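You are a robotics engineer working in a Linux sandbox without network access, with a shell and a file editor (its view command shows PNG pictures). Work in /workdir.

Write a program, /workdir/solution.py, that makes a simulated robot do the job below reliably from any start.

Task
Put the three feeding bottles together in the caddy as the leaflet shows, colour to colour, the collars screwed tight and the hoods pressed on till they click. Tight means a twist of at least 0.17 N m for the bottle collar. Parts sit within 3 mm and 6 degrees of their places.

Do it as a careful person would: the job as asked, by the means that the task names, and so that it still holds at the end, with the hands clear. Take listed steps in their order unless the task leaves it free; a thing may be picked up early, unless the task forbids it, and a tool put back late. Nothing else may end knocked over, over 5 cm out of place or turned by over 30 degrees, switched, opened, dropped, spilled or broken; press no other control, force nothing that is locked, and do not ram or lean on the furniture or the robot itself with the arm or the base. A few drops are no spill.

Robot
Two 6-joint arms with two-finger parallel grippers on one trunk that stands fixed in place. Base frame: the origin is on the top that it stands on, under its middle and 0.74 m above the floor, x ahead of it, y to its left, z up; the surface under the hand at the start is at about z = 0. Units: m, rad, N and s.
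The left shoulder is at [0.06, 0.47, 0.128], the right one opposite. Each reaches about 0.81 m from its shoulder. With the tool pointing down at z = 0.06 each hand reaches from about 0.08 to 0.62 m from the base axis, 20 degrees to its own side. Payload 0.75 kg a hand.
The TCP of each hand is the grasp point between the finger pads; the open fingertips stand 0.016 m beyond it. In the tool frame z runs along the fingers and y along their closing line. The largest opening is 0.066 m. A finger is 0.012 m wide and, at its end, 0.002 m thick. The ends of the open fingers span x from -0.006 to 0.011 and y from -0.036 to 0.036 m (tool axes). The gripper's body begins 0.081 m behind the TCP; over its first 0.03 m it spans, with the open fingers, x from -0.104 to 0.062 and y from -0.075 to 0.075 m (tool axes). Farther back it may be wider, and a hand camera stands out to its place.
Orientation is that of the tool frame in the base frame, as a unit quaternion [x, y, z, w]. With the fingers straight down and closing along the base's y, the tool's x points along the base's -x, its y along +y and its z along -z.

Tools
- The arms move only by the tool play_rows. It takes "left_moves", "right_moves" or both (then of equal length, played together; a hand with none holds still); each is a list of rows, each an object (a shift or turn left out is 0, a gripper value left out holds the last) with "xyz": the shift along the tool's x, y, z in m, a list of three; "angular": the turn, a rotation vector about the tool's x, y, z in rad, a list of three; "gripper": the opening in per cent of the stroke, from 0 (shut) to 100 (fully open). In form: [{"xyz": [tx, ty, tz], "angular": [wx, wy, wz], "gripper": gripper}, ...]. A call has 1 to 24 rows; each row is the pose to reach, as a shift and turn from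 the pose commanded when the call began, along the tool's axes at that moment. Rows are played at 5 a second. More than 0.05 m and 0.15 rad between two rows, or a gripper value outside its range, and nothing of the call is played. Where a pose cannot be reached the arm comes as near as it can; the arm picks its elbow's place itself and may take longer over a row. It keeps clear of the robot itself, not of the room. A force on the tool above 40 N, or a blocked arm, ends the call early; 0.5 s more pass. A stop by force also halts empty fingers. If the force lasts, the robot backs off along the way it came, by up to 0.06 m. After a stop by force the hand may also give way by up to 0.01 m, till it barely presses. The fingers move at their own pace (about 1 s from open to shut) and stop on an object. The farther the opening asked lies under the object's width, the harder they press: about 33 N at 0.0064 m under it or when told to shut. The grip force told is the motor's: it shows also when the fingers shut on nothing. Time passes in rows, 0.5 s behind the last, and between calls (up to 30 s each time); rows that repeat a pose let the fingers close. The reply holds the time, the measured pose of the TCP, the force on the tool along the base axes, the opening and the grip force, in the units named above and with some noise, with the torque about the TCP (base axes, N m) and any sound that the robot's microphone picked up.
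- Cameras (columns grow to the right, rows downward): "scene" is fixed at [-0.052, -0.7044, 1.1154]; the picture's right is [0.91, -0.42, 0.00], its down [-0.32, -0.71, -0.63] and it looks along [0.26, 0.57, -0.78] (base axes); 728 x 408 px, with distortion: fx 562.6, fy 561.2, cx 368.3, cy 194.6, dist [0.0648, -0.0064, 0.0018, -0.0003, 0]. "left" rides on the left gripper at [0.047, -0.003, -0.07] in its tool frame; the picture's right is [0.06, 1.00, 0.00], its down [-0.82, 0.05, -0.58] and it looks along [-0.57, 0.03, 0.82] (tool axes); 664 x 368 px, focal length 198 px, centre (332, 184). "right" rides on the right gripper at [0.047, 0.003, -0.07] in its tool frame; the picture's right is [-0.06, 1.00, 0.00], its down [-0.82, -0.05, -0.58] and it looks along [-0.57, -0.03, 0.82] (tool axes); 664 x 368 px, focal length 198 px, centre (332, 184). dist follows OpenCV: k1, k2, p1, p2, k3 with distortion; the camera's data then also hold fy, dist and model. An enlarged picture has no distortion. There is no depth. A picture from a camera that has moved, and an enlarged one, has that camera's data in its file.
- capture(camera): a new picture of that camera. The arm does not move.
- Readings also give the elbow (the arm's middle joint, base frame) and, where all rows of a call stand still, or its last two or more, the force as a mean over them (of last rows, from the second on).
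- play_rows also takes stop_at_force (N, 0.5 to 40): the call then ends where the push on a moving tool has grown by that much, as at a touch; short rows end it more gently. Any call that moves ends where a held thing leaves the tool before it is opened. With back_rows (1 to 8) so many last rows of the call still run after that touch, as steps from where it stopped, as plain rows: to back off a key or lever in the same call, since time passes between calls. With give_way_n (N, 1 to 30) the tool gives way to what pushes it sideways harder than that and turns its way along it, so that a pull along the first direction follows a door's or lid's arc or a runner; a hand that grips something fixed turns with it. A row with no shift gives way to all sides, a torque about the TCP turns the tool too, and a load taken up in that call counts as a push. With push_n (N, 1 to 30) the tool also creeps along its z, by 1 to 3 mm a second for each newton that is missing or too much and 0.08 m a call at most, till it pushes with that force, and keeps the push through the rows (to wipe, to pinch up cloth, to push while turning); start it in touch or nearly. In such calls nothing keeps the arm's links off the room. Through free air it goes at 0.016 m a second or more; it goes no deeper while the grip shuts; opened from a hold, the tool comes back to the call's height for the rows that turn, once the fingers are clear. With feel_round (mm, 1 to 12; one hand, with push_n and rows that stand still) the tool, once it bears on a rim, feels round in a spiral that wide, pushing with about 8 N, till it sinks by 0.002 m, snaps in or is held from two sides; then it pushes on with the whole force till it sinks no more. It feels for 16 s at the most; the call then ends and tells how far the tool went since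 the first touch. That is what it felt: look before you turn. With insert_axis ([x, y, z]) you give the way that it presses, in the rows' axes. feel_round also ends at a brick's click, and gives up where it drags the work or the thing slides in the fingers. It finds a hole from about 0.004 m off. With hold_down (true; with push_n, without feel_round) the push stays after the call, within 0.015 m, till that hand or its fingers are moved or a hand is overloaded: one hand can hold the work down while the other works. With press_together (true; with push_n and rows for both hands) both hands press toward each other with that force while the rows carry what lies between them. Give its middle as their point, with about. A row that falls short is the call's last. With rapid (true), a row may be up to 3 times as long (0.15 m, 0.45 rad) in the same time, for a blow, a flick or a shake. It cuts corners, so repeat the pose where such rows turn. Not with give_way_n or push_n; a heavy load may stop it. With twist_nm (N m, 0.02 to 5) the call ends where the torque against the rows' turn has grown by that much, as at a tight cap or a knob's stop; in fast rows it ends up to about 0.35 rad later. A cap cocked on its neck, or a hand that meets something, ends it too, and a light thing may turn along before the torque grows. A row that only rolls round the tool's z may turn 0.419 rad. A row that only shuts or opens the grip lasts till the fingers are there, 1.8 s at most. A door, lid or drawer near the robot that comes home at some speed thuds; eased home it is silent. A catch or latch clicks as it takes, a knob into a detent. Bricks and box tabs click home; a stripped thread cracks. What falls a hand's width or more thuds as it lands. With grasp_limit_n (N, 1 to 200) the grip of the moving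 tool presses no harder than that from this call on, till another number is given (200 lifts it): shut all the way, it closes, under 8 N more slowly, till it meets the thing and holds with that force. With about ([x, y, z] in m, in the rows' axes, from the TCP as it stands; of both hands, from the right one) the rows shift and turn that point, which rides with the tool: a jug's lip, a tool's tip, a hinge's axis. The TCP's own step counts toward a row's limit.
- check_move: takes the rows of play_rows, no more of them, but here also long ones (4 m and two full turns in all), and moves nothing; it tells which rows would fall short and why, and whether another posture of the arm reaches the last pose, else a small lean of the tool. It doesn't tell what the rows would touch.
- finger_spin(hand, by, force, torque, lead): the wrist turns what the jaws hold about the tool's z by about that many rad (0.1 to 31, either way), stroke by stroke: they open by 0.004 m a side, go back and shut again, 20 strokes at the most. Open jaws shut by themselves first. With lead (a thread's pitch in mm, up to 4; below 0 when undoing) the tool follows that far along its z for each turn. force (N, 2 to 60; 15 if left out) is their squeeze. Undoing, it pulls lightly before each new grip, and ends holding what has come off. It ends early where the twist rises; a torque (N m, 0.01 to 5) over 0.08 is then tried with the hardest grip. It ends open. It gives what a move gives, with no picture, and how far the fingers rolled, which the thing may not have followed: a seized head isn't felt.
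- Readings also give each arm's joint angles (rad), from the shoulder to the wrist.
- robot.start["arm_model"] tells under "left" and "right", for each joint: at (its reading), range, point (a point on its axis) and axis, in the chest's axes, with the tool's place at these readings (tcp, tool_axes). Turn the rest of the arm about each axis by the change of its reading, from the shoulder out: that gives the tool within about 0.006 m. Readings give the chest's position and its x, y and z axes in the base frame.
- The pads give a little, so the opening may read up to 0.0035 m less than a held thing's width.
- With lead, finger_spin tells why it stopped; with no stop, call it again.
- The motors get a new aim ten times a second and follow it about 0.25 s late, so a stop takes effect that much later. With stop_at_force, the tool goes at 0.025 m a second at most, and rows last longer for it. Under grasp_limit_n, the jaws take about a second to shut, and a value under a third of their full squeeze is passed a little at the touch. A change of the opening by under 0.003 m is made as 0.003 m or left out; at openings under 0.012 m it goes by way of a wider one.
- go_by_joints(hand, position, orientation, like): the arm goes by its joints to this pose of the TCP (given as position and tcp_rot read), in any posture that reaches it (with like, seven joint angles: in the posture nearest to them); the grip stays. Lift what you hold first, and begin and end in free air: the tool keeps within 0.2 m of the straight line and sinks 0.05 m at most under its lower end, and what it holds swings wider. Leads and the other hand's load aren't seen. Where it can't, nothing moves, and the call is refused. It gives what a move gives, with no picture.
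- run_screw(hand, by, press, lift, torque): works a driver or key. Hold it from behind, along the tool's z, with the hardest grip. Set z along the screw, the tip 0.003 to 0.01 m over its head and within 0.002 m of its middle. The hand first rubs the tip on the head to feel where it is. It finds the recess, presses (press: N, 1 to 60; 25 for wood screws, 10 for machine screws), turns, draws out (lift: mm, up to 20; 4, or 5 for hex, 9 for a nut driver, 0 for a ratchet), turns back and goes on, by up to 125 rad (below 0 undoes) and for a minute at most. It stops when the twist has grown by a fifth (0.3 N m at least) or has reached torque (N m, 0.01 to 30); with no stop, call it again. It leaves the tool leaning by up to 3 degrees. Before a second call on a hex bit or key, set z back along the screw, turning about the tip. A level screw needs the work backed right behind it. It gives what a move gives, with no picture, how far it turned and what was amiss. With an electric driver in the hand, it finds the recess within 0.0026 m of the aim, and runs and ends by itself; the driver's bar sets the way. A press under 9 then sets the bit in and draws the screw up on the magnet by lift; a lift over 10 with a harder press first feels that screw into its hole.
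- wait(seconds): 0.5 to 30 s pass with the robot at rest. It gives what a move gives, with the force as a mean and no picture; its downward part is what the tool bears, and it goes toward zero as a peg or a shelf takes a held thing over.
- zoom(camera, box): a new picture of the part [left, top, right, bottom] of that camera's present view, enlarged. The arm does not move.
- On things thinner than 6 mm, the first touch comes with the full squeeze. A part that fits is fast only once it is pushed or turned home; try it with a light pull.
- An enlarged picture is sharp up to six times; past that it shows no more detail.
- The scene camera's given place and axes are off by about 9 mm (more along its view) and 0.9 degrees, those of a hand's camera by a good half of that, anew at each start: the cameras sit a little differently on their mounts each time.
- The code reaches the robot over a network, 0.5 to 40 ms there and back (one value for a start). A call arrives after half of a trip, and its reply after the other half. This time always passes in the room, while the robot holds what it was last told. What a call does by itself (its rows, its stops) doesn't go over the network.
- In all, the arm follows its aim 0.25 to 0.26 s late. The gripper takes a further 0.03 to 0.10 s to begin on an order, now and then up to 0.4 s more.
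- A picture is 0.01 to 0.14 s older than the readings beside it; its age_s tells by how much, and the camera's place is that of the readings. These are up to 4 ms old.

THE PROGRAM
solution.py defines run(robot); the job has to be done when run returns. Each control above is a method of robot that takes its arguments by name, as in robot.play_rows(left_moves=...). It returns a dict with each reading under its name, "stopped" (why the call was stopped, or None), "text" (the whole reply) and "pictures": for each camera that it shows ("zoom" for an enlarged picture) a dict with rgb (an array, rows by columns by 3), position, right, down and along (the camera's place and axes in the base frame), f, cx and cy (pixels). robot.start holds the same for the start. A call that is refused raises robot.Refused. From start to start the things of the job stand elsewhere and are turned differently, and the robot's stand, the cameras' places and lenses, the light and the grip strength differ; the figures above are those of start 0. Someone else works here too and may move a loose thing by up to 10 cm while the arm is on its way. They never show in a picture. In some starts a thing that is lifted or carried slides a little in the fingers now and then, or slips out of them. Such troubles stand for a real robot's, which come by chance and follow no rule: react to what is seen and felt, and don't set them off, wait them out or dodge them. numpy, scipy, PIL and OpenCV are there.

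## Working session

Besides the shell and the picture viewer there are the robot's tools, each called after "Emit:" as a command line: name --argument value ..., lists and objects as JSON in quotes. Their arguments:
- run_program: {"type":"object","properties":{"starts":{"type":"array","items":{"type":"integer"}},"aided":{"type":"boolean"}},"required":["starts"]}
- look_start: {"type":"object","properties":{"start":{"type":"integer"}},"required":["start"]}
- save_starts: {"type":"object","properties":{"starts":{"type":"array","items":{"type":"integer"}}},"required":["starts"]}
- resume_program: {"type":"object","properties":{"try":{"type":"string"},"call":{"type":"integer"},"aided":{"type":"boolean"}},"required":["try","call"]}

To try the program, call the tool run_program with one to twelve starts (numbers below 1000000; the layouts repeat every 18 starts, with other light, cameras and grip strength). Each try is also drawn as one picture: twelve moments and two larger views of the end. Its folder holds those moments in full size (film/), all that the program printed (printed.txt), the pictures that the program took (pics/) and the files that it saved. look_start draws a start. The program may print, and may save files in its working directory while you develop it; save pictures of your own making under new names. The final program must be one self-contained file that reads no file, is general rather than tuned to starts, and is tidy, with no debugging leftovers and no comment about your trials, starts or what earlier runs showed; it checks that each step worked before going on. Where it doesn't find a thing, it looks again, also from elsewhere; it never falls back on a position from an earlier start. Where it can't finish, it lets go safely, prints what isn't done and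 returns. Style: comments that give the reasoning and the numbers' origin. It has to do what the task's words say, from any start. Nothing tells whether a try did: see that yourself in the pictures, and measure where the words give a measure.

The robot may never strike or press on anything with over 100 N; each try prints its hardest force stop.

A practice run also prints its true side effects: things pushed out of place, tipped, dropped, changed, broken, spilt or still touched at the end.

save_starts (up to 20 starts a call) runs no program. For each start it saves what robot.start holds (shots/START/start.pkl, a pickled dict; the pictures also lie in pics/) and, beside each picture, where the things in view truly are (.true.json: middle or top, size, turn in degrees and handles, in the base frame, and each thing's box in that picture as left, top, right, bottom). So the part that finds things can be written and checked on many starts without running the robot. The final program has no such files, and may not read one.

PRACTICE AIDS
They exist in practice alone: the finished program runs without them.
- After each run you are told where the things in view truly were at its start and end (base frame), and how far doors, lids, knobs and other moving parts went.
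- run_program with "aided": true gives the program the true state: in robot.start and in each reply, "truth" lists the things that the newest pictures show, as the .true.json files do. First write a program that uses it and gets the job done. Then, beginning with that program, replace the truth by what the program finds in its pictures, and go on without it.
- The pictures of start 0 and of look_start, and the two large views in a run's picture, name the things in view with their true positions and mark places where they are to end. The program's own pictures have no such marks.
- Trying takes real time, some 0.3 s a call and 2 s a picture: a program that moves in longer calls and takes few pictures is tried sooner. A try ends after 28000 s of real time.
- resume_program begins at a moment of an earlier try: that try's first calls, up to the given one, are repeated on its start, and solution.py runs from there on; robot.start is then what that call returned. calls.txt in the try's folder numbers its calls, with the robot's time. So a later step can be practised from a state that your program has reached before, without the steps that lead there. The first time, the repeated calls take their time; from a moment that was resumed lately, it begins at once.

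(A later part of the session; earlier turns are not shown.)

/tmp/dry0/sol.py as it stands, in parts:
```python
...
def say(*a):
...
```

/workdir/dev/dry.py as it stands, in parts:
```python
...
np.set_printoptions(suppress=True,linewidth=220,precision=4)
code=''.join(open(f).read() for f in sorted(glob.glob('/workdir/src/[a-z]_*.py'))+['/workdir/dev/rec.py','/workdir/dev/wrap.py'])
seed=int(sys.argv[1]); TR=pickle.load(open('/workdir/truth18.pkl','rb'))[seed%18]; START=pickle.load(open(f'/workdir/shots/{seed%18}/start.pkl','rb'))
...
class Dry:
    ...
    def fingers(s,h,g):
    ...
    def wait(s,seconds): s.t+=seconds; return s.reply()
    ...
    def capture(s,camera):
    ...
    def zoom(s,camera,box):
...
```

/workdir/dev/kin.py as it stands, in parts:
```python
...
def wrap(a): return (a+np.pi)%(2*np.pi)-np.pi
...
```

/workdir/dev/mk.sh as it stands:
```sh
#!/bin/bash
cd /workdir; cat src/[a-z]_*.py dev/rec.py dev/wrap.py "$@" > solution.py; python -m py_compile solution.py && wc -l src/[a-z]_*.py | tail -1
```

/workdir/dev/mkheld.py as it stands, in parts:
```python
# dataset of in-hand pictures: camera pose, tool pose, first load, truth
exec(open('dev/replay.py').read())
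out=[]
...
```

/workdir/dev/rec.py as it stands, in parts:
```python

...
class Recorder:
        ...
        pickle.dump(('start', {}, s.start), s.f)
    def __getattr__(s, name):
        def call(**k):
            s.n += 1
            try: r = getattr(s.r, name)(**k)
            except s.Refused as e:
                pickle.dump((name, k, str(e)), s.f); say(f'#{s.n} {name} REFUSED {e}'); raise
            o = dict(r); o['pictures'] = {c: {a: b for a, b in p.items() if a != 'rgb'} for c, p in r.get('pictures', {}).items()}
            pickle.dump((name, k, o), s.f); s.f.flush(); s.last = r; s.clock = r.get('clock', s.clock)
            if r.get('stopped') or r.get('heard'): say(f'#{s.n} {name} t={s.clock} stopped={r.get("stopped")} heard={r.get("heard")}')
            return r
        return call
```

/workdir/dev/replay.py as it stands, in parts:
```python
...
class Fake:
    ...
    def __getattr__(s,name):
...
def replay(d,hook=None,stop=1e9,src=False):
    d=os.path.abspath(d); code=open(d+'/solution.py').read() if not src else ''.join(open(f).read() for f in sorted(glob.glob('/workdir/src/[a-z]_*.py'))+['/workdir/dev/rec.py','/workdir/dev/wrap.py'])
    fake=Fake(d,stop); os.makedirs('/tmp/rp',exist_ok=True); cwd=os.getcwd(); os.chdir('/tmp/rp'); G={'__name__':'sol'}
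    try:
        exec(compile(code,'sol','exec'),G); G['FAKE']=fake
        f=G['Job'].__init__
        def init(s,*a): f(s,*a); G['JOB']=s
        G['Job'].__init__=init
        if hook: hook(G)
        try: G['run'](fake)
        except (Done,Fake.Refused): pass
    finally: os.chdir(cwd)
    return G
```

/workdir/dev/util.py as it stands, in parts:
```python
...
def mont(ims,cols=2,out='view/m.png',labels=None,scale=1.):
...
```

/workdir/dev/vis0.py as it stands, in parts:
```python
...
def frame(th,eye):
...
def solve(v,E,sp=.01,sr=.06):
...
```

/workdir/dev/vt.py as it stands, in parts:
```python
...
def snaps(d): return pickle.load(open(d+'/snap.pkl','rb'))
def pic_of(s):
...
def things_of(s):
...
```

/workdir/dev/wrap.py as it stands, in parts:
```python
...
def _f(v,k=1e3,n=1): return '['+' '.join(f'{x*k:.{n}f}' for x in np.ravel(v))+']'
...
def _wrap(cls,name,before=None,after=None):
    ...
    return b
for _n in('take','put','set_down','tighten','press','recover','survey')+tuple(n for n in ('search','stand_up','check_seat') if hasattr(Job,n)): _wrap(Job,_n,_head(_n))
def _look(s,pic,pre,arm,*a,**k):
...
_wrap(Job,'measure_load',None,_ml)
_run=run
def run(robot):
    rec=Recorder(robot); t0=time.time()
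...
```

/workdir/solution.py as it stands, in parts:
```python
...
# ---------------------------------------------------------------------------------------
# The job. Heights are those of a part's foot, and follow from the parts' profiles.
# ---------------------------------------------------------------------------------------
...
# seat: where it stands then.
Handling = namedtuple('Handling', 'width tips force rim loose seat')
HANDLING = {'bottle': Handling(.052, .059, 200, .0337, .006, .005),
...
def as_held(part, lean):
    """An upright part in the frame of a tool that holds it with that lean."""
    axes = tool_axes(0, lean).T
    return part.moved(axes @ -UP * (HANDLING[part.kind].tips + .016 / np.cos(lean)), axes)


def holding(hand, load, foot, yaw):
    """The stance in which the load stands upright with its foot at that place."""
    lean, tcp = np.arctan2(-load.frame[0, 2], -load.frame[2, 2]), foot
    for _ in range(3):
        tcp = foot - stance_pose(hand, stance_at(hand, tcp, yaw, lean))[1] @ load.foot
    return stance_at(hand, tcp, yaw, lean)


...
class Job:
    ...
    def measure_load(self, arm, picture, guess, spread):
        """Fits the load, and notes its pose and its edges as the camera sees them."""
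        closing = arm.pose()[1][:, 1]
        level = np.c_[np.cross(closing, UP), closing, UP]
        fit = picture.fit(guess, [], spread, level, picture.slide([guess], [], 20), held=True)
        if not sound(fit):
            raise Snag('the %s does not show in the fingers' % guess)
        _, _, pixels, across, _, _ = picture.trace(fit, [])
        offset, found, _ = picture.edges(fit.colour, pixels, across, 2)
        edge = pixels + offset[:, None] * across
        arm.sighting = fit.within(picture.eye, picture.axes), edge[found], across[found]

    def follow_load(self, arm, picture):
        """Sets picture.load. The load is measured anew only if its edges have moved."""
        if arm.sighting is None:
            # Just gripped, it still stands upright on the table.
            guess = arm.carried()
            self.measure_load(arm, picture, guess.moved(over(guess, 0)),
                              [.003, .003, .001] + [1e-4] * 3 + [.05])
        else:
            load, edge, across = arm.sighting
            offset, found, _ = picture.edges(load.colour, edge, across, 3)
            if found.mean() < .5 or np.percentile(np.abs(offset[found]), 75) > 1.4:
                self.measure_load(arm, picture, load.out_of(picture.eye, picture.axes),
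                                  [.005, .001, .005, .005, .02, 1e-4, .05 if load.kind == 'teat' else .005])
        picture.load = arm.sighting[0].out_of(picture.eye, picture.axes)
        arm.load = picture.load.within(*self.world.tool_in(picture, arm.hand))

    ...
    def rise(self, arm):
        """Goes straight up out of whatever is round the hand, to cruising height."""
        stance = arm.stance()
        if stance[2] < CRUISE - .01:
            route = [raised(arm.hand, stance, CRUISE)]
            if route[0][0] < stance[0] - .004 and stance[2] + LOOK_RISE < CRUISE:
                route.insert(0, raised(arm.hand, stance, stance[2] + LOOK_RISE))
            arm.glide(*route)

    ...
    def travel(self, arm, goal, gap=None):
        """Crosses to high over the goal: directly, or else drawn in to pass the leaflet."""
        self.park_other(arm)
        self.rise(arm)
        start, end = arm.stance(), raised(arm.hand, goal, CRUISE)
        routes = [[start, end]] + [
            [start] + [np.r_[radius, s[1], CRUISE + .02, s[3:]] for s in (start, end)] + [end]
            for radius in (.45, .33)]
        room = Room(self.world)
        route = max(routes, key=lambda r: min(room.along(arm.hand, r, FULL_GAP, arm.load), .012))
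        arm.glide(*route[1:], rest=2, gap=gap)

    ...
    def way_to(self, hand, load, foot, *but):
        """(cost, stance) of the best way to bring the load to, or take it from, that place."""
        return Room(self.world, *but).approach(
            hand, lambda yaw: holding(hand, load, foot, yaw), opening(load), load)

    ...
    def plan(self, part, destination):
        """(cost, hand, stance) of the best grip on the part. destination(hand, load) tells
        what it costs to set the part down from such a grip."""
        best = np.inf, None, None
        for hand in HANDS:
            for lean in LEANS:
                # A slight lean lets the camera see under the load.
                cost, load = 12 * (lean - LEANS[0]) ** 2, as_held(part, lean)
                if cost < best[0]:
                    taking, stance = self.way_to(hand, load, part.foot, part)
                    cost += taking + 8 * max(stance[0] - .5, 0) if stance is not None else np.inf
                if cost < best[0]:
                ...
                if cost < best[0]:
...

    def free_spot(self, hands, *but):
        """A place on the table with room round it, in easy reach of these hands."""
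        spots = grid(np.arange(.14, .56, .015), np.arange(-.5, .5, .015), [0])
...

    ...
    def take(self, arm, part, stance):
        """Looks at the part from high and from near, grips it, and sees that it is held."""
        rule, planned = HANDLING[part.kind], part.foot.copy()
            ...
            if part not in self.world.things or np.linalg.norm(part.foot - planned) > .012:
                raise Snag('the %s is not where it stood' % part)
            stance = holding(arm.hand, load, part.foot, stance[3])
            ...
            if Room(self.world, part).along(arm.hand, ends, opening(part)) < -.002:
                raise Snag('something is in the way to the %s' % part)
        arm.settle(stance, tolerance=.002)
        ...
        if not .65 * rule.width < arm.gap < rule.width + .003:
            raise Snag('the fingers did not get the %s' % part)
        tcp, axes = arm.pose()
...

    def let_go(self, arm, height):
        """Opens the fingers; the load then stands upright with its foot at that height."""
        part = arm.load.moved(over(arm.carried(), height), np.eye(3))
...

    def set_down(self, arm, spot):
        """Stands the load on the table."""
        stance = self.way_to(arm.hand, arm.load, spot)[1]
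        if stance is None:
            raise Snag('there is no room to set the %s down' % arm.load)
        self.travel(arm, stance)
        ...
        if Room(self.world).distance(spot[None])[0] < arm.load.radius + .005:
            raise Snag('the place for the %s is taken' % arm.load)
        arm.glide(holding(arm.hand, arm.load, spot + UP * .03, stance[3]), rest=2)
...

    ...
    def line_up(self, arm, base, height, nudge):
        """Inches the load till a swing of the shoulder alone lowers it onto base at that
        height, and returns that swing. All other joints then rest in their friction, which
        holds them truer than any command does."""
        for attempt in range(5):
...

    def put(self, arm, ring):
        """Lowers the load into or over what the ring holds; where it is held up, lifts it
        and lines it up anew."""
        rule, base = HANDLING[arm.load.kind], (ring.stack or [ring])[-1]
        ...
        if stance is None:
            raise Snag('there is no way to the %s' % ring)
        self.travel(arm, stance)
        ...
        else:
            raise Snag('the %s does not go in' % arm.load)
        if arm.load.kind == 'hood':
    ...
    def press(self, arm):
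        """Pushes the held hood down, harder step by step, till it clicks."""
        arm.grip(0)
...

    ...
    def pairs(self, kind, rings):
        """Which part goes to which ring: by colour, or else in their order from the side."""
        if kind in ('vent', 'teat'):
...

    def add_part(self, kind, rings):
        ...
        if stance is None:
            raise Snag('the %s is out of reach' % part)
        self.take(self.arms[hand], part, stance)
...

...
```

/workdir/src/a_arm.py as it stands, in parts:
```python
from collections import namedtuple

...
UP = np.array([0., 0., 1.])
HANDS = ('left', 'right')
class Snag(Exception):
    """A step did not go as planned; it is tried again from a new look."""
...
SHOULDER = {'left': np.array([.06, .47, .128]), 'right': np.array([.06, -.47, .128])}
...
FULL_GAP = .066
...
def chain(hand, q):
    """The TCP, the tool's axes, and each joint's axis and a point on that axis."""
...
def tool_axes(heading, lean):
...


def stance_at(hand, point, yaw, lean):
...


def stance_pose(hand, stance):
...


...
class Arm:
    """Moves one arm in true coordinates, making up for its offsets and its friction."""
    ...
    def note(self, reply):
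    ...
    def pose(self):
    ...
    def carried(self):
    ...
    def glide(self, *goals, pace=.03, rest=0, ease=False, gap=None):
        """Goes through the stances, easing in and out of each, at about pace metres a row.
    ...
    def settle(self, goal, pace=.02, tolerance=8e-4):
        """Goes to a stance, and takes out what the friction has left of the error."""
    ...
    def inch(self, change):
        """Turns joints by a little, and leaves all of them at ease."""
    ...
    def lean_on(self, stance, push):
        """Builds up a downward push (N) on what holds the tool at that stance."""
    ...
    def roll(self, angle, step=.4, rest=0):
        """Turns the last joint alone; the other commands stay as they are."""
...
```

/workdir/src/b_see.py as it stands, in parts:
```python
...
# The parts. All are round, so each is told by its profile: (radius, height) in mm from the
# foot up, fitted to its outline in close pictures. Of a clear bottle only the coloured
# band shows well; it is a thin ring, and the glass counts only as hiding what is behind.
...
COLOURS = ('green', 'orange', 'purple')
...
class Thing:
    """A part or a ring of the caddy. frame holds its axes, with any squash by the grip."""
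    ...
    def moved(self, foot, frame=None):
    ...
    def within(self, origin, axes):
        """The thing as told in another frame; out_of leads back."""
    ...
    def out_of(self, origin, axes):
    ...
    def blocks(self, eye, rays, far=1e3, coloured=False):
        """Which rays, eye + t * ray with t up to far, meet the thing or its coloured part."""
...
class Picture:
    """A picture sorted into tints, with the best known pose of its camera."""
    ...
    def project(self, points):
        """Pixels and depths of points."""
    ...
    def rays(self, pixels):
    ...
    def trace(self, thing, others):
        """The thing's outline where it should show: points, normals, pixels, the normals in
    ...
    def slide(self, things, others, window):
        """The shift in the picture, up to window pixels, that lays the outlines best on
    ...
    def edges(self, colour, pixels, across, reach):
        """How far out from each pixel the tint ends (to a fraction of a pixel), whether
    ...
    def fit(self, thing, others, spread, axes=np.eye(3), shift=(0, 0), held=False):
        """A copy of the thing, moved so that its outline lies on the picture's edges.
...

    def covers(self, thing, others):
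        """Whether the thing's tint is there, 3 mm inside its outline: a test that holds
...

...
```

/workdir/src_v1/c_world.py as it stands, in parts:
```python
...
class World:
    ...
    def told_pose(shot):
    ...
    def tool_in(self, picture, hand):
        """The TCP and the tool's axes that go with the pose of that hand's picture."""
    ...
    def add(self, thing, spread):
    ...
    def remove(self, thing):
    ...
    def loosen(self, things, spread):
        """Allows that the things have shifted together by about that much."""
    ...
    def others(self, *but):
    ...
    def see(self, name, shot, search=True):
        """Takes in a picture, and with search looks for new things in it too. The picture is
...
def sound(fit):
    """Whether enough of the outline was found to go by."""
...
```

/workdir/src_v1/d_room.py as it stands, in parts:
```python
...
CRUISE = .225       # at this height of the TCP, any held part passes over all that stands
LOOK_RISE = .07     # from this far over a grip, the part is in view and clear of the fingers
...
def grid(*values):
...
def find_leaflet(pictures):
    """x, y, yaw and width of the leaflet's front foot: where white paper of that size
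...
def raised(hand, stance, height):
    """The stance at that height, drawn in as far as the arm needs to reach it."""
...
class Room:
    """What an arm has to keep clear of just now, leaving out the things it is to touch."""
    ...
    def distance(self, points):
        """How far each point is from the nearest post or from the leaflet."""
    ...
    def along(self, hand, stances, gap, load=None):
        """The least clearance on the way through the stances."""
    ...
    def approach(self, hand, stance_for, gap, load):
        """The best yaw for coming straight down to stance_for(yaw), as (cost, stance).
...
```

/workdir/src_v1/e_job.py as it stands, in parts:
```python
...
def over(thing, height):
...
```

```bash
cd /workdir && python - <<'EOF'
def sub(f,a,b,n=1):
    s=open(f).read(); assert s.count(a)>=1,(f,a); open(f,'w').write(s.replace(a,b) if n==0 else s.replace(a,b,n))
B='src/b_see.py'
sub(B,"""    def covers(self, thing, others):""","""    def drift(self, colour, edge, across, others):
        \"\"\"How far (pixels) a held part's edges have left the places noted for them. It is no
        drift that a soft part gets wider or narrower between the fingers.\"\"\"
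        plain = np.ones(len(edge), bool)
        for other in others:
            for step in (0, 6) if other.colour == colour else ():
                plain &= ~other.blocks(self.eye, self.rays(edge + step * across))
        if plain.sum() < 15:
            return 0.
        offset, found, _ = self.edges(colour, edge[plain], across[plain], 4)
        if found.mean() < .5:
            return np.inf
        widening = ((edge - edge.mean(0)) * across)[plain, 0][found]
        offset = offset[found] - widening * (widening @ offset[found]) / (widening @ widening)
        return np.percentile(np.abs(offset), 75)

    def covers(self, thing, others):""")
EOF
cat > /tmp/t1.py <<'EOF'
exec(open('dev/vt.py').read())
for d in ('018_start1','018_start16'):
    S=snaps('runs/'+d); cur=None; line=''
    for s in S:
        if s['name']=='scene' or not s['load']: 
            if line: print(line); line=''
            cur=None; continue
        p=pic_of(s); th=things_of(s); L=Thing(*s['load'])
        if cur is None:
            g=L.moved(over(L,0)); closing=s['tool'][1][:,1]; level=np.c_[np.cross(closing,UP),closing,UP]
            f=p.fit(g,[],[.003,.003,.001]+[1e-4]*3+[.05],level,p.slide([g],[],20),held=True)
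            _,_,px,ac,_,_=p.trace(f,[]); off,found,_=p.edges(f.colour,px,ac,2); cur=(px+off[:,None]*ac)[found],ac[found]
            line=f'{d} #{s["n"]} {L} sup {f.support:.2f} n={found.sum()}:'
        else: line+=f' {"c" if s["tool"][0][2]>.21 else "h"}{p.drift(L.colour,*cur,th):.1f}'
EOF
python /tmp/t1.py
```

```text
018_start1 #42 orange bottle sup 0.98 n=53: c0.2 h0.3 h0.3
018_start1 #61 purple bottle sup 1.00 n=52: c0.5 h0.5 h0.4 h0.5
018_start1 #82 green bottle sup 1.00 n=54: c0.4 h0.3 h0.4 h0.3
018_start1 #103 vent sup 1.00 n=90: c0.5 h0.5
018_start1 #120 vent sup 1.00 n=94: c0.5 h0.6 h0.5
018_start1 #139 vent sup 0.97 n=75: c0.4 h0.4 h0.3 h0.4
018_start1 #162 teat sup 0.99 n=108: c0.6 h0.6 h0.5 h0.6
018_start1 #214 teat sup 1.00 n=104: c0.4 h0.3 h0.4
018_start1 #245 purple collar sup 1.00 n=87: c0.5 h0.5 h0.5
018_start1 #303 orange collar sup 0.95 n=86: c0.5 h0.5 h0.5
018_start1 #366 orange hood sup 0.97 n=117: c0.4 h0.6 h0.6 h1.7 h1.7 h1.4 h1.6 h1.5 h1.5 h1.7 h1.7 h1.6 h1.5
018_start16 #42 green bottle sup 1.00 n=51: c0.1 h0.2
018_start16 #59 orange bottle sup 1.00 n=52: c0.1 h0.1 h0.1 h0.1
018_start16 #80 purple bottle sup 1.00 n=51: c0.2 h0.2 h0.2
018_start16 #99 vent sup 1.00 n=88: c0.2 h0.2
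018_start16 #116 vent sup 1.00 n=86: c0.3 h0.3
018_start16 #133 vent sup 1.00 n=87: c0.3 h0.3
018_start16 #175 teat sup 0.98 n=112: c1.1 h1.2 h1.2 h1.2
018_start16 #215 green collar sup 0.97 n=91: c0.3 h0.5
018_start16 #275 green hood sup 0.97 n=115: c0.5 h1.7 c0.6 h0.6
018_start16 #295 green hood sup 0.99 n=119: c0.6 h1.4 c0.6 h0.5
018_start16 #315 green hood sup 0.99 n=119: c0.7 h1.7 c0.9 h0.6
018_start16 #335 green hood sup 0.99 n=118: c0.7 h1.7 c0.9 h0.5
```

```bash
cd /workdir && cat > /tmp/t4.py <<'EOF'
exec(open('dev/vt.py').read())
S={s['n']:s for s in snaps('runs/018_start16')}
s=S[275]; p=pic_of(s); L=Thing(*s['load']); g=L.moved(over(L,0)); closing=s['tool'][1][:,1]; level=np.c_[np.cross(closing,UP),closing,UP]
f=p.fit(g,[],[.003,.003,.001]+[1e-4]*3+[.05],level,p.slide([g],[],20),held=True)
_,_,px,ac,_,_=p.trace(f,[]); off,found,_=p.edges(f.colour,px,ac,2); edge,ac=(px+off[:,None]*ac)[found],ac[found]
ims=[]
for n in (278,280):
    s=S[n]; p=pic_of(s); sc=4
    im=cv2.resize(np.clip(p.rgb[...,::-1]*1.25,0,255).astype(np.uint8),None,fx=sc,fy=sc,interpolation=cv2.INTER_CUBIC)
    o,fo,_=p.edges('green',edge,ac,4)
    for a,b,oo,ff in zip(edge,ac,o,fo):
        cv2.circle(im,tuple(np.rint((a+.5)*sc-.5).astype(int).tolist()),1,(255,255,255) if ff else (0,0,255),-1)
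        if ff: cv2.circle(im,tuple(np.rint((a+b*oo+.5)*sc-.5).astype(int).tolist()),1,(0,255,255),-1)
    ims.append(im[260:1020,940:1640])
mont(ims,2,labels=[278,280])
EOF
python /tmp/t4.py
```

```text
(no output)
```

View /workdir/view/m.png

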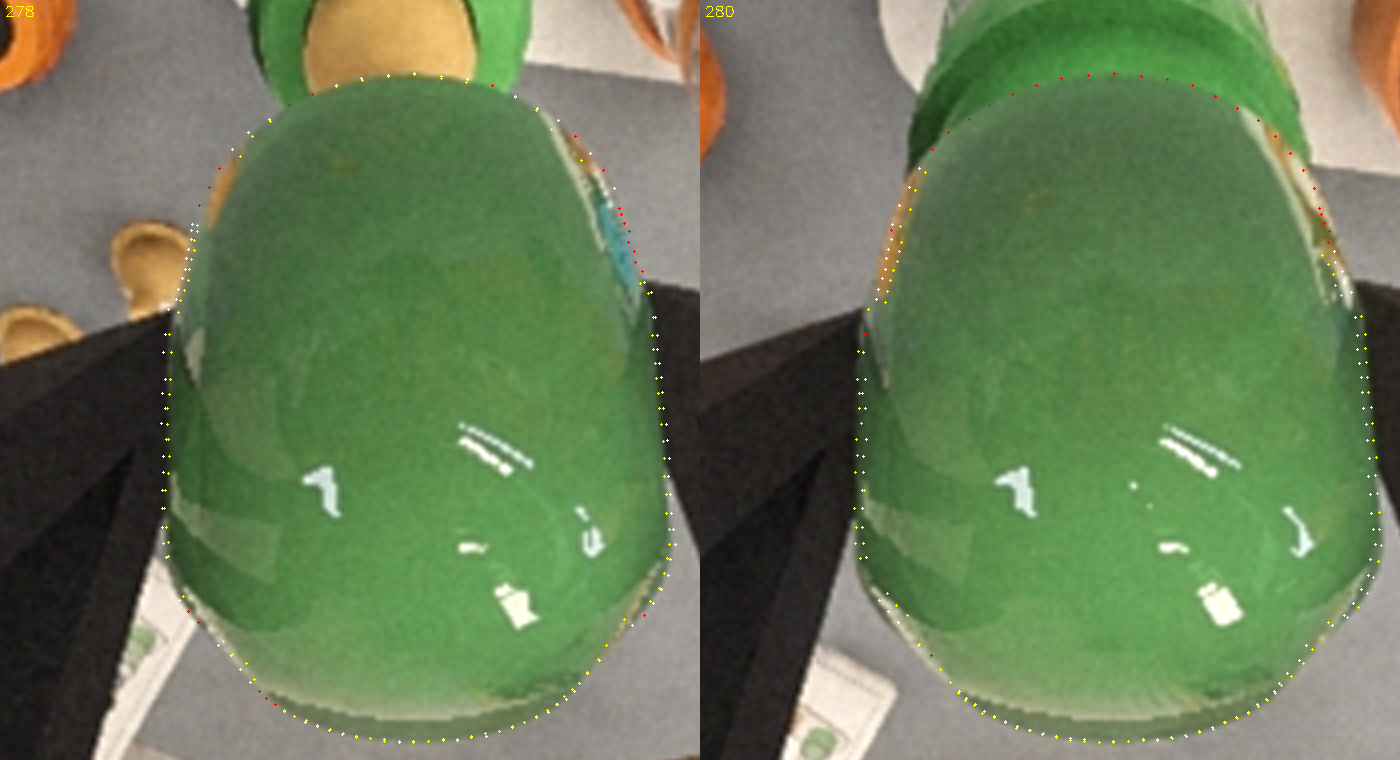

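```bash
cd /workdir && python - <<'EOF'
def sub(f,a,b,n=1):
    s=open(f).read(); assert s.count(a)>=1,(f,a); open(f,'w').write(s.replace(a,b) if n==0 else s.replace(a,b,n))
B='src/b_see.py'
sub(B,"""        widening = ((edge - edge.mean(0)) * across)[plain, 0][found]
        offset = offset[found] - widening * (widening @ offset[found]) / (widening @ widening)
        return np.percentile(np.abs(offset), 75)
""","""        widening = ((edge - edge.mean(0)) * across)[plain, 0][found]
        rest = offset[found] - np.outer(np.arange(-.06, .061, .005), widening)
        return np.percentile(np.abs(rest), 70, axis=1).min()
""")
EOF
python /tmp/t1.py | grep -i "hood\|teat"
```

```text
018_start1 #162 teat sup 0.99 n=108: c1.0 h0.9 h0.8 h0.8
018_start1 #214 teat sup 1.00 n=104: c0.6 h0.6 h0.7
018_start1 #366 orange hood sup 0.97 n=117: c0.3 h0.3 h0.3 h1.2 h1.2 h1.2 h1.3 h1.3 h1.2 h1.4 h1.3 h1.3 h1.4
018_start16 #175 teat sup 0.98 n=112: c1.1 h1.2 h1.1 h1.2
018_start16 #275 green hood sup 0.97 n=115: c0.4 h0.7 c0.5 h0.4
018_start16 #295 green hood sup 0.99 n=119: c0.6 h0.7 c0.4 h0.5
018_start16 #315 green hood sup 0.99 n=119: c0.6 h0.8 c0.5 h0.5
018_start16 #335 green hood sup 0.99 n=118: c0.6 h0.9 c0.6 h0.4
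```

```bash
cd /workdir && sed -i 's/np.arange(-.06, .061, .005)/np.arange(-.12, .121, .005)/' src/b_see.py && cat > src/e_job.py <<'EOF'


# ---------------------------------------------------------------------------------------
# The job. Heights are those of a part's foot, and follow from the parts' profiles.
# ---------------------------------------------------------------------------------------
ORDER = ('bottle', 'vent', 'teat', 'collar', 'hood')      # the leaflet's steps
# width: of the part where it is held. tips: how high over its foot the fingers end, to stay
# off the table and off the bottle's neck. force: the squeeze, light for the soft parts.
# rim: where the foot meets what it goes into or over. loose: where it is let go.
# seat: where it stands then.
Handling = namedtuple('Handling', 'width tips force rim loose seat')
HANDLING = {'bottle': Handling(.052, .059, 200, .0337, .006, .005),
            'vent': Handling(.037, .018, 200, .117, .102, .097),
            'teat': Handling(.028, .008, 4, .128, .128, .124),
            'collar': Handling(.052, .005, 200, .127, .109, .109),
            'hood': Handling(.051, .007, 10, .131, .122, .12)}
COLLAR_HOME, PITCH = .105, .003      # screwed home, the collar is 1.4 turns lower
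STROKE = 3.6                         # rad: one turn of the wrist, well within its range
TIGHT = .25                          # N m: the 0.17 asked for, and the wrist's own friction
HOVER = .008                         # over the rim, while a part is being lined up
# The parts fit with a little over a millimetre to spare, which sets the size of a nudge.
NUDGES = np.array([(0, 0, 0), (0, 0, 0), (1, 0, 0), (-1, 0, 0), (0, 1, 0), (0, -1, 0)]) * .0012
LEANS = (.25, .12, .37, 0., .5, .6, -.15, -.3)      # of the fingers, the best first
# Views (x, y, z, heading, lean) from which the left hand sees its half of the table.
VIEWS = ((.17, .22, .30, 0, .1), (.33, .22, .30, 0, .3), (.43, .27, .29, -.3, .35))
SIDE = {'left': 1, 'right': -1}
TRIES = 7                            # at one step of one bottle


def parked(hand):
    return np.array([.3, .3 * SIDE[hand], .27, 0, 0])


def opening(part):
    return min(2 * part.radius + .016, FULL_GAP)


def as_held(part, lean):
    """An upright part in the frame of a tool that holds it with that lean."""
    axes = tool_axes(0, lean).T
    return part.moved(axes @ -UP * (HANDLING[part.kind].tips + .016 / np.cos(lean)), axes)


def holding(hand, load, foot, yaw):
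    """The stance in which the load stands upright with its foot at that place."""
    lean, tcp = np.arctan2(-load.frame[0, 2], -load.frame[2, 2]), foot
    for _ in range(3):
        tcp = foot - stance_pose(hand, stance_at(hand, tcp, yaw, lean))[1] @ load.foot
    return stance_at(hand, tcp, yaw, lean)


def over(thing, height):
    return np.r_[thing.foot[:2], height]


def steps_done(ring):
    return sum(part.fast for part in ring.stack)


class Job:
    def __init__(self, robot):
        self.robot = robot
        self.arms = {hand: Arm(robot, hand) for hand in HANDS}
        self.world = World(robot, self.arms)
        self.surveys = 0

    # ----- Looking -----

    def look(self, arm, search=True):
        shot = self.robot.capture(camera=arm.hand)['pictures'][arm.hand]
        picture = self.world.see(arm.hand, shot, search)
        if arm.load:
            self.follow_load(arm, picture)
        return picture

    def look_from_afar(self):
        """The scene camera's view of the table, enlarged, which takes out its distortion."""
        shot = self.robot.start['pictures']['scene']
        corners = grid([.05, .7], [-.6, .65], [0])
        pixels = Picture(shot, *World.told_pose(shot)).project(corners)[0]
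        box = np.clip([pixels.min(0), pixels.max(0)], 0, shot['rgb'].shape[1::-1])
        reply = self.robot.zoom(camera='scene', box=box.astype(int).ravel().tolist())
        return self.world.see('scene', reply['pictures']['zoom'])

    def survey(self):
        """Looks over the whole table with each hand in turn, and then from afar. Each
        further survey is made from other places."""
        shift, pictures = (0, .06, -.06, .14)[self.surveys % 4], []
        self.surveys += 1
        for hand, arm in self.arms.items():
            self.park_other(arm)
            self.rise(arm)
            arm.glide(stance_at(hand, np.array([.27, SIDE[hand] * (.2 + shift), .28]), 0, 0),
                      gap=FULL_GAP)
            # Turning on the spot shows where the camera sits beside the tool's axis.
            for angle in (-1.9, 3.8, -1.9):
                arm.roll(angle, rest=2)
                pictures.append(self.look(arm))
            for x, y, z, heading, lean in VIEWS:
                place = np.array([x - min(abs(shift), .04), SIDE[hand] * (y + shift), z])
                view = stance_at(hand, place, 0, lean)
                view[3] = SIDE[hand] * heading - view[1]
                arm.glide(view, rest=2)
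                pictures.append(self.look(arm))
            arm.glide(parked(hand), rest=2)
            pictures.append(self.look(arm))
        self.world.leaflet = find_leaflet(pictures + [self.look_from_afar()])

    def loose(self, kind, colour=None):
        return [t for t in self.world.things
                if t.kind == kind and not t.ring and colour in (None, t.colour)]

    def measure_load(self, arm, picture, guess, spread):
        """Fits the load, and notes its pose and its edges as the camera sees them."""
        closing = arm.pose()[1][:, 1]
        level = np.c_[np.cross(closing, UP), closing, UP]
        alike = [t for t in self.world.things if t.colour == guess.colour]
        fit = picture.fit(guess, alike, spread, level, picture.slide([guess], alike, 20), held=True)
        if not sound(fit):
            raise Snag('the %s does not show in the fingers' % guess)
        _, _, pixels, across, _, _ = picture.trace(fit, alike)
        offset, found, _ = picture.edges(fit.colour, pixels, across, 2)
        edge = pixels + offset[:, None] * across
        arm.sighting = fit.within(picture.eye, picture.axes), edge[found], across[found]

    def follow_load(self, arm, picture):
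        """Sets picture.load. The load is measured anew only if its edges have moved."""
        if arm.sighting is None:
            # Just gripped, it still stands upright on the table.
            guess = arm.carried()
            self.measure_load(arm, picture, guess.moved(over(guess, 0)),
                              [.003, .003, .001] + [1e-4] * 3 + [.05])
        else:
            load, edge, across = arm.sighting
            if picture.drift(load.colour, edge, across, self.world.things) > 1.4:
                squash = .05 if load.kind in ('teat', 'hood') else .005
                self.measure_load(arm, picture, load.out_of(picture.eye, picture.axes),
                                  [.005, .001, .005, .005, .02, 1e-4, squash])
        picture.load = arm.sighting[0].out_of(picture.eye, picture.axes)
        arm.load = picture.load.within(*self.world.tool_in(picture, arm.hand))

    # ----- Moving about -----

    def rise(self, arm, rest=0):
        """Goes straight up out of whatever is round the hand, to cruising height."""
        stance = arm.stance()
        if stance[2] < CRUISE - .01:
            route = [raised(arm.hand, stance, CRUISE)]
            if route[0][0] < stance[0] - .004 and stance[2] + LOOK_RISE < CRUISE:
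                route.insert(0, raised(arm.hand, stance, stance[2] + LOOK_RISE))
            arm.glide(*route, rest=rest)

    def park_other(self, arm):
        for other in self.arms.values():
            if other is not arm and abs(other.stance()[1] - parked(other.hand)[1]) > .1:
                self.rise(other)
                other.glide(parked(other.hand))

    def travel(self, arm, goal, gap=None):
        """Crosses to high over the goal: directly, or else drawn in to pass the leaflet."""
        self.park_other(arm)
        self.rise(arm)
        start, end = arm.stance(), raised(arm.hand, goal, CRUISE)
        routes = [[start, end]] + [
            [start] + [np.r_[radius, s[1], CRUISE + .02, s[3:]] for s in (start, end)] + [end]
            for radius in (.45, .33)]
        room = Room(self.world)
        route = max(routes, key=lambda r: min(room.along(arm.hand, r, FULL_GAP, arm.load), .012))
        arm.glide(*route[1:], rest=2, gap=gap)

    # ----- Planning -----

    def way_to(self, hand, load, foot, *but):
        """(cost, stance) of the best way to bring the load to, or take it from, that place."""
        return Room(self.world, *but).approach(
            hand, lambda yaw: holding(hand, load, foot, yaw), opening(load), load)

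    def way_into(self, hand, load, ring):
        return self.way_to(hand, load, over(ring, HANDLING[load.kind].loose), ring, *ring.stack)

    def plan(self, part, destination):
        """(cost, hand, stance) of the best grip on the part. destination(hand, load) tells
        what it costs to set the part down from such a grip."""
        best = np.inf, None, None
        for hand in HANDS:
            for lean in LEANS:
                # A slight lean lets the camera see under the load.
                cost, load = 12 * (lean - LEANS[0]) ** 2, as_held(part, lean)
                if cost < best[0]:
                    taking, stance = self.way_to(hand, load, part.foot, part)
                    cost += taking + 8 * max(stance[0] - .5, 0) if stance is not None else np.inf
                if cost < best[0]:
                    cost += destination(hand, load)[0]
                if cost < best[0]:
                    best = cost, hand, stance
        return best

    def free_spot(self, hands, *but):
        """A place on the table with room round it, in easy reach of these hands."""
        spots = grid(np.arange(.14, .56, .015), np.arange(-.5, .5, .015), [0])
        score = np.minimum(Room(self.world, *but).distance(spots), .1)
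        for ring in self.loose('ring'):     # the caddy's plate stands out beyond its rings
            score = np.minimum(score, np.linalg.norm(spots - ring.foot, axis=1) - .065)
        for hand in hands:
            radius = np.linalg.norm(spots[:, :2] - SHOULDER[hand][:2], axis=1)
            score -= .5 * np.maximum(np.abs(radius - .42) - .12, 0) + .01 * radius
        return spots[np.argmax(score)]

    # ----- Taking and setting down -----

    def take(self, arm, part, stance):
        """Looks at the part from high and from near, grips it, and sees that it is held."""
        rule, planned = HANDLING[part.kind], part.foot.copy()
        load = as_held(part, stance[4])
        self.travel(arm, stance, FULL_GAP)
        for near in (False, True):
            if near:
                arm.glide(stance + [0, 0, LOOK_RISE, 0, 0], rest=2, gap=opening(part))
            picture = self.look(arm)
            there = part in picture.seen or picture.covers(part, self.world.others(part))
            if near and not there and part in self.world.things:
                self.world.remove(part)
            if part not in self.world.things or np.linalg.norm(part.foot - planned) > .012:
                raise Snag('the %s is not where it stood' % part)
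            stance = holding(arm.hand, load, part.foot, stance[3])
            ends = [stance, stance + [0, 0, LOOK_RISE, 0, 0]]
            if Room(self.world, part).along(arm.hand, ends, opening(part)) < -.002:
                raise Snag('something is in the way to the %s' % part)
        self.world.remove(part)
        try:
            arm.settle(stance, tolerance=.002)
            arm.grip(0, rule.force)
            if not .65 * rule.width < arm.gap < rule.width + .003:
                raise Snag('the fingers did not get the %s' % part)
            tcp, axes = arm.pose()
            foot = (part.foot - tcp) @ axes * [1, 0, 1]
            squash = np.diag([1, min((arm.gap + .002) / rule.width, 1), 1])
            arm.load, arm.sighting = part.moved(foot, squash @ axes.T), None
            self.look(arm, False)
        except Snag:
            arm.load = None
            arm.grip(opening(part))
            raise

    def let_go(self, arm, height):
        """Opens the fingers; the load then stands upright with its foot at that height."""
        part = arm.load.moved(over(arm.carried(), height), np.eye(3))
        arm.grip(opening(part))
        arm.load, part.trust = None, 1
        self.world.add(part, .003)
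        return part

    def set_down(self, arm, spot):
        """Stands the load on the table."""
        stance = self.way_to(arm.hand, arm.load, spot)[1]
        if stance is None:
            raise Snag('there is no room to set the %s down' % arm.load)
        self.travel(arm, stance)
        self.look(arm)
        if Room(self.world).distance(spot[None])[0] < arm.load.radius + .005:
            raise Snag('the place for the %s is taken' % arm.load)
        arm.glide(holding(arm.hand, arm.load, spot + UP * .03, stance[3]), rest=2)
        self.look(arm)
        arm.glide(holding(arm.hand, arm.load, spot - UP * .001, stance[3]), pace=.012)
        self.let_go(arm, 0)
        self.rise(arm)

    # ----- Putting together -----

    def line_up(self, arm, base, height, nudge):
        """Inches the load till a swing of the shoulder alone lowers it onto base at that
        height. All other joints then rest in their friction, which holds them truer than any
        command does. Returns that swing, the foot's travel per rad of it, and what was seen."""
        seen = []
        for attempt in range(5):
            picture = self.look(arm, False)
            foot, seen = picture.load.foot, seen + picture.seen
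            _, _, hinges, pivots = chain(arm.hand, arm.reading + arm.offsets)
            slopes = np.cross(hinges[:3], foot - pivots[:3]).T
            change = np.linalg.solve(slopes, over(base, height) + nudge - foot)
            aside = np.linalg.norm(slopes[:2, ::2] @ change[::2])
            if aside < .0012 + 2e-4 * attempt or attempt == 4:
                return change[1], slopes[:, 1], seen
            sink = change[1] - HOVER / np.linalg.norm(slopes[:, 1])
            arm.inch(np.array([change[0], sink if abs(sink) > .007 else 0, change[2], 0, 0, 0]))

    def put(self, arm, ring):
        """Lowers the load into or over what the ring holds; where it is held up, lifts it
        and lines it up anew."""
        kind, base = arm.load.kind, (ring.stack or [ring])[-1]
        if kind == 'collar':
            base = ring.stack[1]      # the vent marks the neck better than the teat does
        rule, stance = HANDLING[kind], self.way_into(arm.hand, arm.load, ring)[1]
        if stance is None:
            raise Snag('there is no way to the %s' % ring)
        self.travel(arm, stance)
        in_view = self.look(arm).seen
        # A hood that is held up tips in the fingers, and its round outline does not show it.
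        for nudge in NUDGES[:2 if kind == 'hood' else None]:
            if ring not in self.world.things:
                raise Snag('the %s is not where it stood' % ring)
            arm.glide(holding(arm.hand, arm.load, over(base, rule.rim + HOVER), stance[3]),
                      pace=.02, rest=1, ease=True)
            if kind == 'hood':
                arm.grip(0)           # round the teat, the hood keeps its shape in a hard grip
            swing, way, seen = self.line_up(arm, base, rule.rim, nudge)
            if not {ring, *ring.stack} & {*in_view, *seen}:
                self.world.loosen([ring] + ring.stack, .02)
                raise Snag('the %s is not where it stood' % ring)
            depth, start = min(.006, rule.rim - rule.loose), arm.carried().foot[2]
            swing += depth / np.linalg.norm(way)
            arm.heard = ''
            arm.inch(np.array([0, swing, 0, 0, 0, 0]))
            if arm.carried().foot[2] > start + way[2] * swing + .0035:
                continue
            if rule.rim - depth > rule.loose + .001:
                foot = over(arm.carried(), rule.loose - .001)
                arm.glide(holding(arm.hand, arm.load, foot, stance[3]), pace=.006)
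            if arm.carried().foot[2] < rule.loose + .004:
                break
        else:
            raise Snag('the %s does not go in' % arm.load)
        # From here on the part belongs to the bottle, and is not lifted off again.
        try:
            if kind == 'hood':
                self.press(arm)
        finally:
            part = self.let_go(arm, rule.seat)
            part.ring = ring
            ring.stack.append(part)
            part.fast = kind == 'bottle' or kind == 'hood' and 'snap' in arm.heard
        self.leave(arm, ring)

    def leave(self, arm, ring):
        """Rises off the bottle and looks at its top part. A vent or teat that shows in the
        bottle's middle is in its seat; a part that does not show at all has fallen off."""
        self.world.loosen([t for t in self.world.things if t.ring or t.kind == 'ring'], .001)
        self.world.loosen(ring.stack, .001)
        self.rise(arm, 2)
        picture, part = self.look(arm, False), ring.stack[-1]
        if part.fast:
            return
        if part in picture.seen:
            aside = np.linalg.norm((part.foot - ring.stack[-2].foot)[:2])
            part.fast = part.kind in ('vent', 'teat') and aside < .0025
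        elif not picture.covers(part, self.world.others(part)):
            self.world.remove(ring.stack.pop())
            raise Snag('the %s has come off its bottle' % part)

    def press(self, arm):
        """Pushes the held hood down, harder step by step, till it clicks."""
        stance = arm.stance()
        for push in (15, 22, 27, 32):
            if 'snap' not in arm.heard:
                arm.lean_on(stance, push)
        arm.lean_on(arm.stance(), 0)

    def screw(self, arm, collar, grip):
        """Screws the collar down till the twist stays high. Pressed into its ring, the bottle
        holds by friction up to about 0.3 N m and then turns along, which spares the thread."""
        twists = [0, 0, 0]
        for stroke in range(6):
            height = max(HANDLING['collar'].seat - collar.turn * PITCH / (2 * np.pi), COLLAR_HOME)
            collar.foot[2] = height
            arm.settle(holding(arm.hand, grip, collar.foot, STROKE / 2), tolerance=.0015)
            arm.grip(0)
            if abs(arm.gap - HANDLING['collar'].width) > .005:
                raise Snag('the fingers did not get the %s' % collar)
            arm.lean_on(arm.stance(), 23 if collar.turn < 4 * np.pi else 28)
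            for _ in range(3):
                if min(twists[-3:]) < TIGHT:
                    arm.roll(STROKE / 3, .3)
                    collar.turn += STROKE / 3
                    twists.append(abs(arm.moment[2]))
            arm.lean_on(arm.stance(), 0)
            arm.grip(FULL_GAP)
            if min(twists[-3:]) >= TIGHT:
                collar.fast, collar.foot[2] = True, COLLAR_HOME
                return
            arm.roll(-STROKE)

    def secure(self, ring, attempt):
        """Takes hold of the top part in its place, from straight above. That alone squares
        up a vent or teat; a collar is then screwed tight, and a hood pressed on."""
        part, rule = ring.stack[-1], HANDLING[ring.stack[-1].kind]
        arm = min(self.arms.values(), key=lambda a: np.linalg.norm(SHOULDER[a.hand] - ring.foot))
        grip, yaw = as_held(part, 0), STROKE / 2 if part.kind == 'collar' else attempt % 2 * 1.5
        self.travel(arm, holding(arm.hand, grip, part.foot, yaw), FULL_GAP)
        self.look(arm)
        try:
            if part.kind == 'collar':
                self.screw(arm, part, grip)
            else:
                foot = over(ring.stack[-2], rule.seat + .001)
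                arm.settle(holding(arm.hand, grip, foot, yaw), tolerance=.0015)
                arm.grip(0, 200 if part.kind == 'hood' else rule.force)
            if part.kind == 'hood':
                arm.heard = ''
                self.press(arm)
                part.fast = 'snap' in arm.heard
        finally:
            if arm.gap < FULL_GAP - .002:
                arm.grip(FULL_GAP)
        self.world.loosen([part], .001 if part.fast else .003)
        self.leave(arm, ring)
        if not part.fast:
            raise Snag('the %s is not fast yet' % part)

    def pairs(self, kind, rings):
        """Which part goes to which ring: by colour, or else in their order from the side."""
        if kind in ('vent', 'teat'):
            parts = sorted(self.loose(kind), key=lambda t: -t.trust)[:len(rings)]
            return list(zip(*[sorted(things, key=lambda t: t.foot[1]) for things in (parts, rings)]))
        return [(max(self.loose(kind, ring.colour), key=lambda t: t.trust), ring)
                for ring in rings if self.loose(kind, ring.colour)]

    def add_part(self, part, ring, cost, hand, stance):
        """Brings the part to its ring or, if that is awkward, to where either hand can take
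        it on from."""
        if cost > 6:
            spot = self.free_spot(HANDS, part)
            relay = self.plan(part, lambda hand, load: self.way_to(hand, load, spot, part))
            if relay[0] < cost - 3:
                self.take(self.arms[relay[1]], part, relay[2])
                return self.set_down(self.arms[relay[1]], spot)
        if stance is None:
            self.world.remove(part)
            raise Snag('the %s is out of reach' % part)
        self.take(self.arms[hand], part, stance)
        self.put(self.arms[hand], ring)

    def recover(self):
        """Gets both hands empty and up again, and looks at what is under them."""
        for arm in self.arms.values():
            if arm.load:
                arm.note(self.robot.wait(seconds=1.5))      # fingers that lost it shut meanwhile
                if arm.gap < .5 * HANDLING[arm.load.kind].width:
                    arm.load = None
            if arm.load:
                self.rise(arm)
                self.set_down(arm, self.free_spot([arm.hand]))
            elif arm.stance()[2] < CRUISE - .01:
                self.rise(arm, 2)
                self.look(arm)

    def advance(self, tries):
        """Does the next thing that is to be done, the leaflet's earliest step first. tries
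        counts the goes at each step of each colour. Returns False when nothing is left."""
        rings = {ring.colour: ring for ring in sorted(self.loose('ring'), key=steps_done)}
        steps = {colour: steps_done(rings[colour]) if colour in rings else 0 for colour in COLOURS}
        steps = {c: step for c, step in steps.items() if step < len(ORDER) and tries[c, step] < TRIES}
        if not steps:
            return False
        step = min(steps.values())
        due = [colour for colour in steps if steps[colour] == step]
        rings = [rings[colour] for colour in due if colour in rings]
        loose = [ring for ring in rings if len(ring.stack) > step]
        pairs = self.pairs(ORDER[step], rings)
        if loose:
            tries[loose[0].colour, step] += 1
            self.secure(loose[0], tries[loose[0].colour, step])
        elif pairs:
            plans = [(part, ring, *self.plan(part, lambda hand, load: self.way_into(hand, load, ring)))
                     for part, ring in pairs]
            best = min(plans, key=lambda plan: plan[2])
            tries[best[1].colour, step] += 1
            self.add_part(*best)
        else:
            tries.update((colour, step) for colour in due)
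            self.survey()
        return True

    def assemble(self):
        tries, going, mishaps = Counter(), True, 0
        while going and mishaps < 60:
            try:
                self.recover()
                if self.world.leaflet is None:
                    self.survey()
                going = self.advance(tries)
            except (Snag, self.robot.Refused, np.linalg.LinAlgError) as mishap:
                print('trying again:', mishap)
                mishaps += 1
        for arm in self.arms.values():
            self.rise(arm)
            arm.glide(parked(arm.hand))
        for colour in COLOURS:
            done = max(map(steps_done, self.loose('ring', colour)), default=0)
            if done < len(ORDER):
                print('not done on the %s bottle: %s' % (colour, ', '.join(ORDER[done:])))


def run(robot):
    Job(robot).assemble()
EOF
sed -i 's/^from collections import namedtuple/from collections import Counter, namedtuple/' src/a_arm.py
python - <<'EOF'
s=open('/workdir/dev/wrap.py').read()
s=s.replace("for _n in('take','put','set_down','tighten','press','recover','survey')+tuple(n for n in ('search','stand_up','check_seat') if hasattr(Job,n))","for _n in('take','put','set_down','secure','press','survey')+tuple(n for n in ('search','stand_up','check_seat') if hasattr(Job,n))")
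s=s.replace("_run=run\n","""def _lv(s,r,pre,arm,ring): p=ring.stack[-1]; say(f'  #{s.robot.n} leave {p} fast={p.fast} aside {_f((p.foot-([ring]+ring.stack)[-2].foot)[:2])} turn {p.turn:.1f}')
_wrap(Job,'leave',None,_lv); _wrap(Job,'recover'); _wrap(Job,'advance')
_run=run
""")
open('/workdir/dev/wrap.py','w').write(s)
EOF
dev/mk.sh; timeout 550 python dev/dry.py 3; grep -c . /tmp/dry3/log.txt; grep "SNAG\|leave\|Trace" /tmp/dry3/log.txt
```

```text
 1466 total
t 650 calls 339 pics 125 cpu 121
green ring ['green bottle[-1.  1.  5.]', 'teat[ -1.   1. 124.]', 'vent[-1.  1. 97.]', 'green collar[ -6.   5. 105.]', 'green hood[-12.  11. 120.]']
orange ring ['vent[-1.  1. 97.]', 'orange bottle[-1.  1.  5.]', 'teat[ -1.   1. 124.]', 'orange collar[ -5.   5. 105.]', 'orange hood[-10.  11. 120.]']
purple ring ['purple bottle[-1.  1.  5.]', 'vent[-1.  1. 97.]', 'teat[ -1.   1. 124.]', 'purple collar[ -5.   5. 105.]', 'purple hood[ -7.  -0. 120.]']
376
  #55 leave green bottle fast=True aside [-1.0 1.0] turn 0.0
  #74 leave orange bottle fast=True aside [-1.0 1.0] turn 0.0
  #93 leave purple bottle fast=True aside [-0.6 0.8] turn 0.0
  #110 leave vent fast=True aside [-0.1 0.1] turn 0.0
  #127 leave vent fast=True aside [-0.1 0.3] turn 0.0
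  #145 leave vent fast=True aside [-0.2 0.3] turn 0.0
  #161 leave teat fast=True aside [0.2 -0.1] turn 0.0
  #177 leave teat fast=True aside [0.1 -0.2] turn 0.0
  #194 leave teat fast=True aside [0.1 -0.1] turn 0.0
  #211 leave purple collar fast=False aside [-0.0 0.2] turn 0.0
  #251 leave purple collar fast=True aside [-1.8 2.4] turn 12.0
  #268 leave green collar fast=False aside [0.1 -0.1] turn 0.0
  #306 leave green collar fast=True aside [-2.1 1.6] turn 12.0
  #343 leave orange collar fast=False aside [-0.1 -0.3] turn 0.0
  #381 leave orange collar fast=True aside [-2.2 1.6] turn 12.0
  #402 leave purple hood fast=True aside [-2.9 -5.5] turn 0.0
  #425 leave green hood fast=True aside [-6.6 6.0] turn 0.0
  #464 leave orange hood fast=True aside [-5.2 6.3] turn 0.0
```

```bash
cd /workdir && sed -n '/#425 leave/,$p' /tmp/dry3/log.txt | grep -v "inch\|grip\|lean_on" | cut -c1-150; sed -n '/#268 leave/,/#343/p' /tmp/dry3/log.txt | grep "^#" | cut -c1-150
python - <<'EOF'
s=open('/workdir/dev/rec.py').read()
s=s.replace("            if r.get('stopped') or","            s.watch(r)\n            if r.get('stopped') or")
s+='''    def watch(s, r):
        # aided runs: report things that move by themselves, and slides in the fingers
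        J = getattr(s, 'job', None); known = s.__dict__.setdefault('known', {})
        if J is None or not r.get('truth') or 'left_position' not in r: return
        hands = [(h, np.array(r[h + '_position']), Rotation.from_quat(r[h + '_tcp_rot']).as_matrix(), r[h + '_finger_gap']) for h in HANDS]
        for t in r['truth']:
            key = t['name'], tuple(t['size']); c = np.array(t['centre']); kind = t['name'].split()[-1]
            for h, p, R, gap in hands:
                L = J.arms[h].load
                if L is not None and L.kind == kind and np.linalg.norm(c - p) < .05:
                    rel = (c - p) @ R; old = known.get(h)
                    if old is not None and (np.linalg.norm(rel - old[0]) > .0028 or abs(t['tilt'] - old[1]) > 3): say(f'#{s.n} WATCH in hand {kind} rel {(old[0]*1e3).round()} -> {(rel*1e3).round()} tilt {old[1]} -> {t["tilt"]} gap {gap} z {p[2]}')
                    known[h] = rel, t['tilt']
                elif L is None: known[h] = None
            if t['tilt'] > 20 and known.get(('t', kind, tuple(c.round(2)))) is None:
                known['t', kind, tuple(c.round(2))] = 1; say(f'#{s.n} WATCH tipped {t}')
'''
s=s.replace("    def __getattr__(s, name):\n","    def __getattr__(s, name):\n        if name in ('job', 'known'): raise AttributeError(name)\n")
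open('/workdir/dev/rec.py','w').write(s)
s=open('/workdir/dev/wrap.py').read()
s=s.replace("_run=run\n","_wrap(Job,'__init__',lambda s,robot:setattr(robot,'_j',s),lambda s,r,p,robot:setattr(robot,'job',s))\n_run=run\n")
open('/workdir/dev/wrap.py','w').write(s)
EOF
dev/mk.sh; cat > /tmp/t5.py <<'EOF'
exec(open('dev/replay.py').read())
replay('runs/018_start1',None,42,True); print(open('/tmp/rp/log.txt').read()[-600:])
EOF
python /tmp/t5.py
```

```text
  #425 leave green hood fast=True aside [-6.6 6.0] turn 0.0
#425 t=584.3 TAKE right orange hood[0.254 -0.319 0.000] [0.25 0.66 0.02 0.00 0.25]
  #428 look z=0.225 seen 10/18 | hood
  #430 look z=0.094 seen 11/18 | hood
  #433 MEASURE moved [-0.1 -0.1 -0.0] n=120 scale [1. 1. 1.]
  #433 look z=0.024 seen 6/17 gap 0.0490 load [6.1 0.1 22.9] tilt [-0.0 0.0] z=-0.0
#433 t=595.8 SET_DOWN right [0.14 0.04 0.00]
  #436 look z=0.225 seen 12/17 gap 0.0490 load [6.1 0.1 22.9] tilt [0.0 -0.0] z=201.3
  #438 look z=0.054 seen 5/17 gap 0.0490 load [6.1 0.1 22.9] tilt [0.0 -0.0] z=30.1
  #439 release at [140.1 40.0 -0.0]
#441 t=609.4 TAKE left orange hood[0.140 0.040 0.000] [0.44 -1.39 0.02 0.00 0.25]
  #446 look z=0.225 seen 8/18 | hood
  #448 look z=0.094 seen 4/18 | hood
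  #451 MEASURE moved [0.1 0.1 0.0] n=120 scale [1. 1. 1.]
  #451 look z=0.024 seen 1/17 gap 0.0490 load [5.9 0.0 22.8] tilt [-0.0 0.0] z=0.0
#451 t=628.1 PUT left orange ring[0.335 0.119 -0.000]
  #454 look z=0.225 seen 3/17 gap 0.0490 load [5.9 0.0 22.8] tilt [0.0 0.0] z=201.2 off [5.0 -5.1] collar seen
  #457 look z=0.163 seen 7/17 gap 0.0490 load [5.9 0.0 22.9] tilt [0.0 -0.0] z=139.1 off [-0.1 -0.2] collar seen
#459 t=638.5 PRESS left
#460 play_rows t=640.0 stopped=None heard=snap
  #461 release at [324.4 130.2 119.9]
  #464 look z=0.225 seen 6/18 | ring | bottle UNSEEN | vent UNSEEN | teat UNSEEN | collar UNSEEN | hood
  #464 leave orange hood fast=True aside [-5.2 6.3] turn 0.0
END 466 calls 649.9 s; real 119 cpu 121
#268 t=348.9 SECURE green ring[0.338 0.214 -0.000] 2
#306 t=403.3 TAKE right orange collar[0.575 -0.266 0.000] [0.55 0.38 0.02 0.00 0.25]
#314 t=416.2 SET_DOWN right [0.14 0.04 0.00]
#323 t=431.3 TAKE left orange collar[0.140 0.040 0.000] [0.44 -1.39 0.02 0.00 0.25]
#333 t=450.0 PUT left orange ring[0.335 0.119 -0.000]
 1466 total
diverged at 3 go_by_joints capture
Traceback (most recent call last):
  File "sol", line 1572, in run
  File "sol", line 1466, in run
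  File "sol", line 1449, in assemble
  File "sol", line 1526, in g
  File "sol", line 1416, in recover
  File "sol", line 1526, in g
  File "sol", line 1042, in look
  File "sol", line 1483, in call
  File "<string>", line 13, in call
Done

END 3 calls 4.3 s; real 0 cpu 1
```

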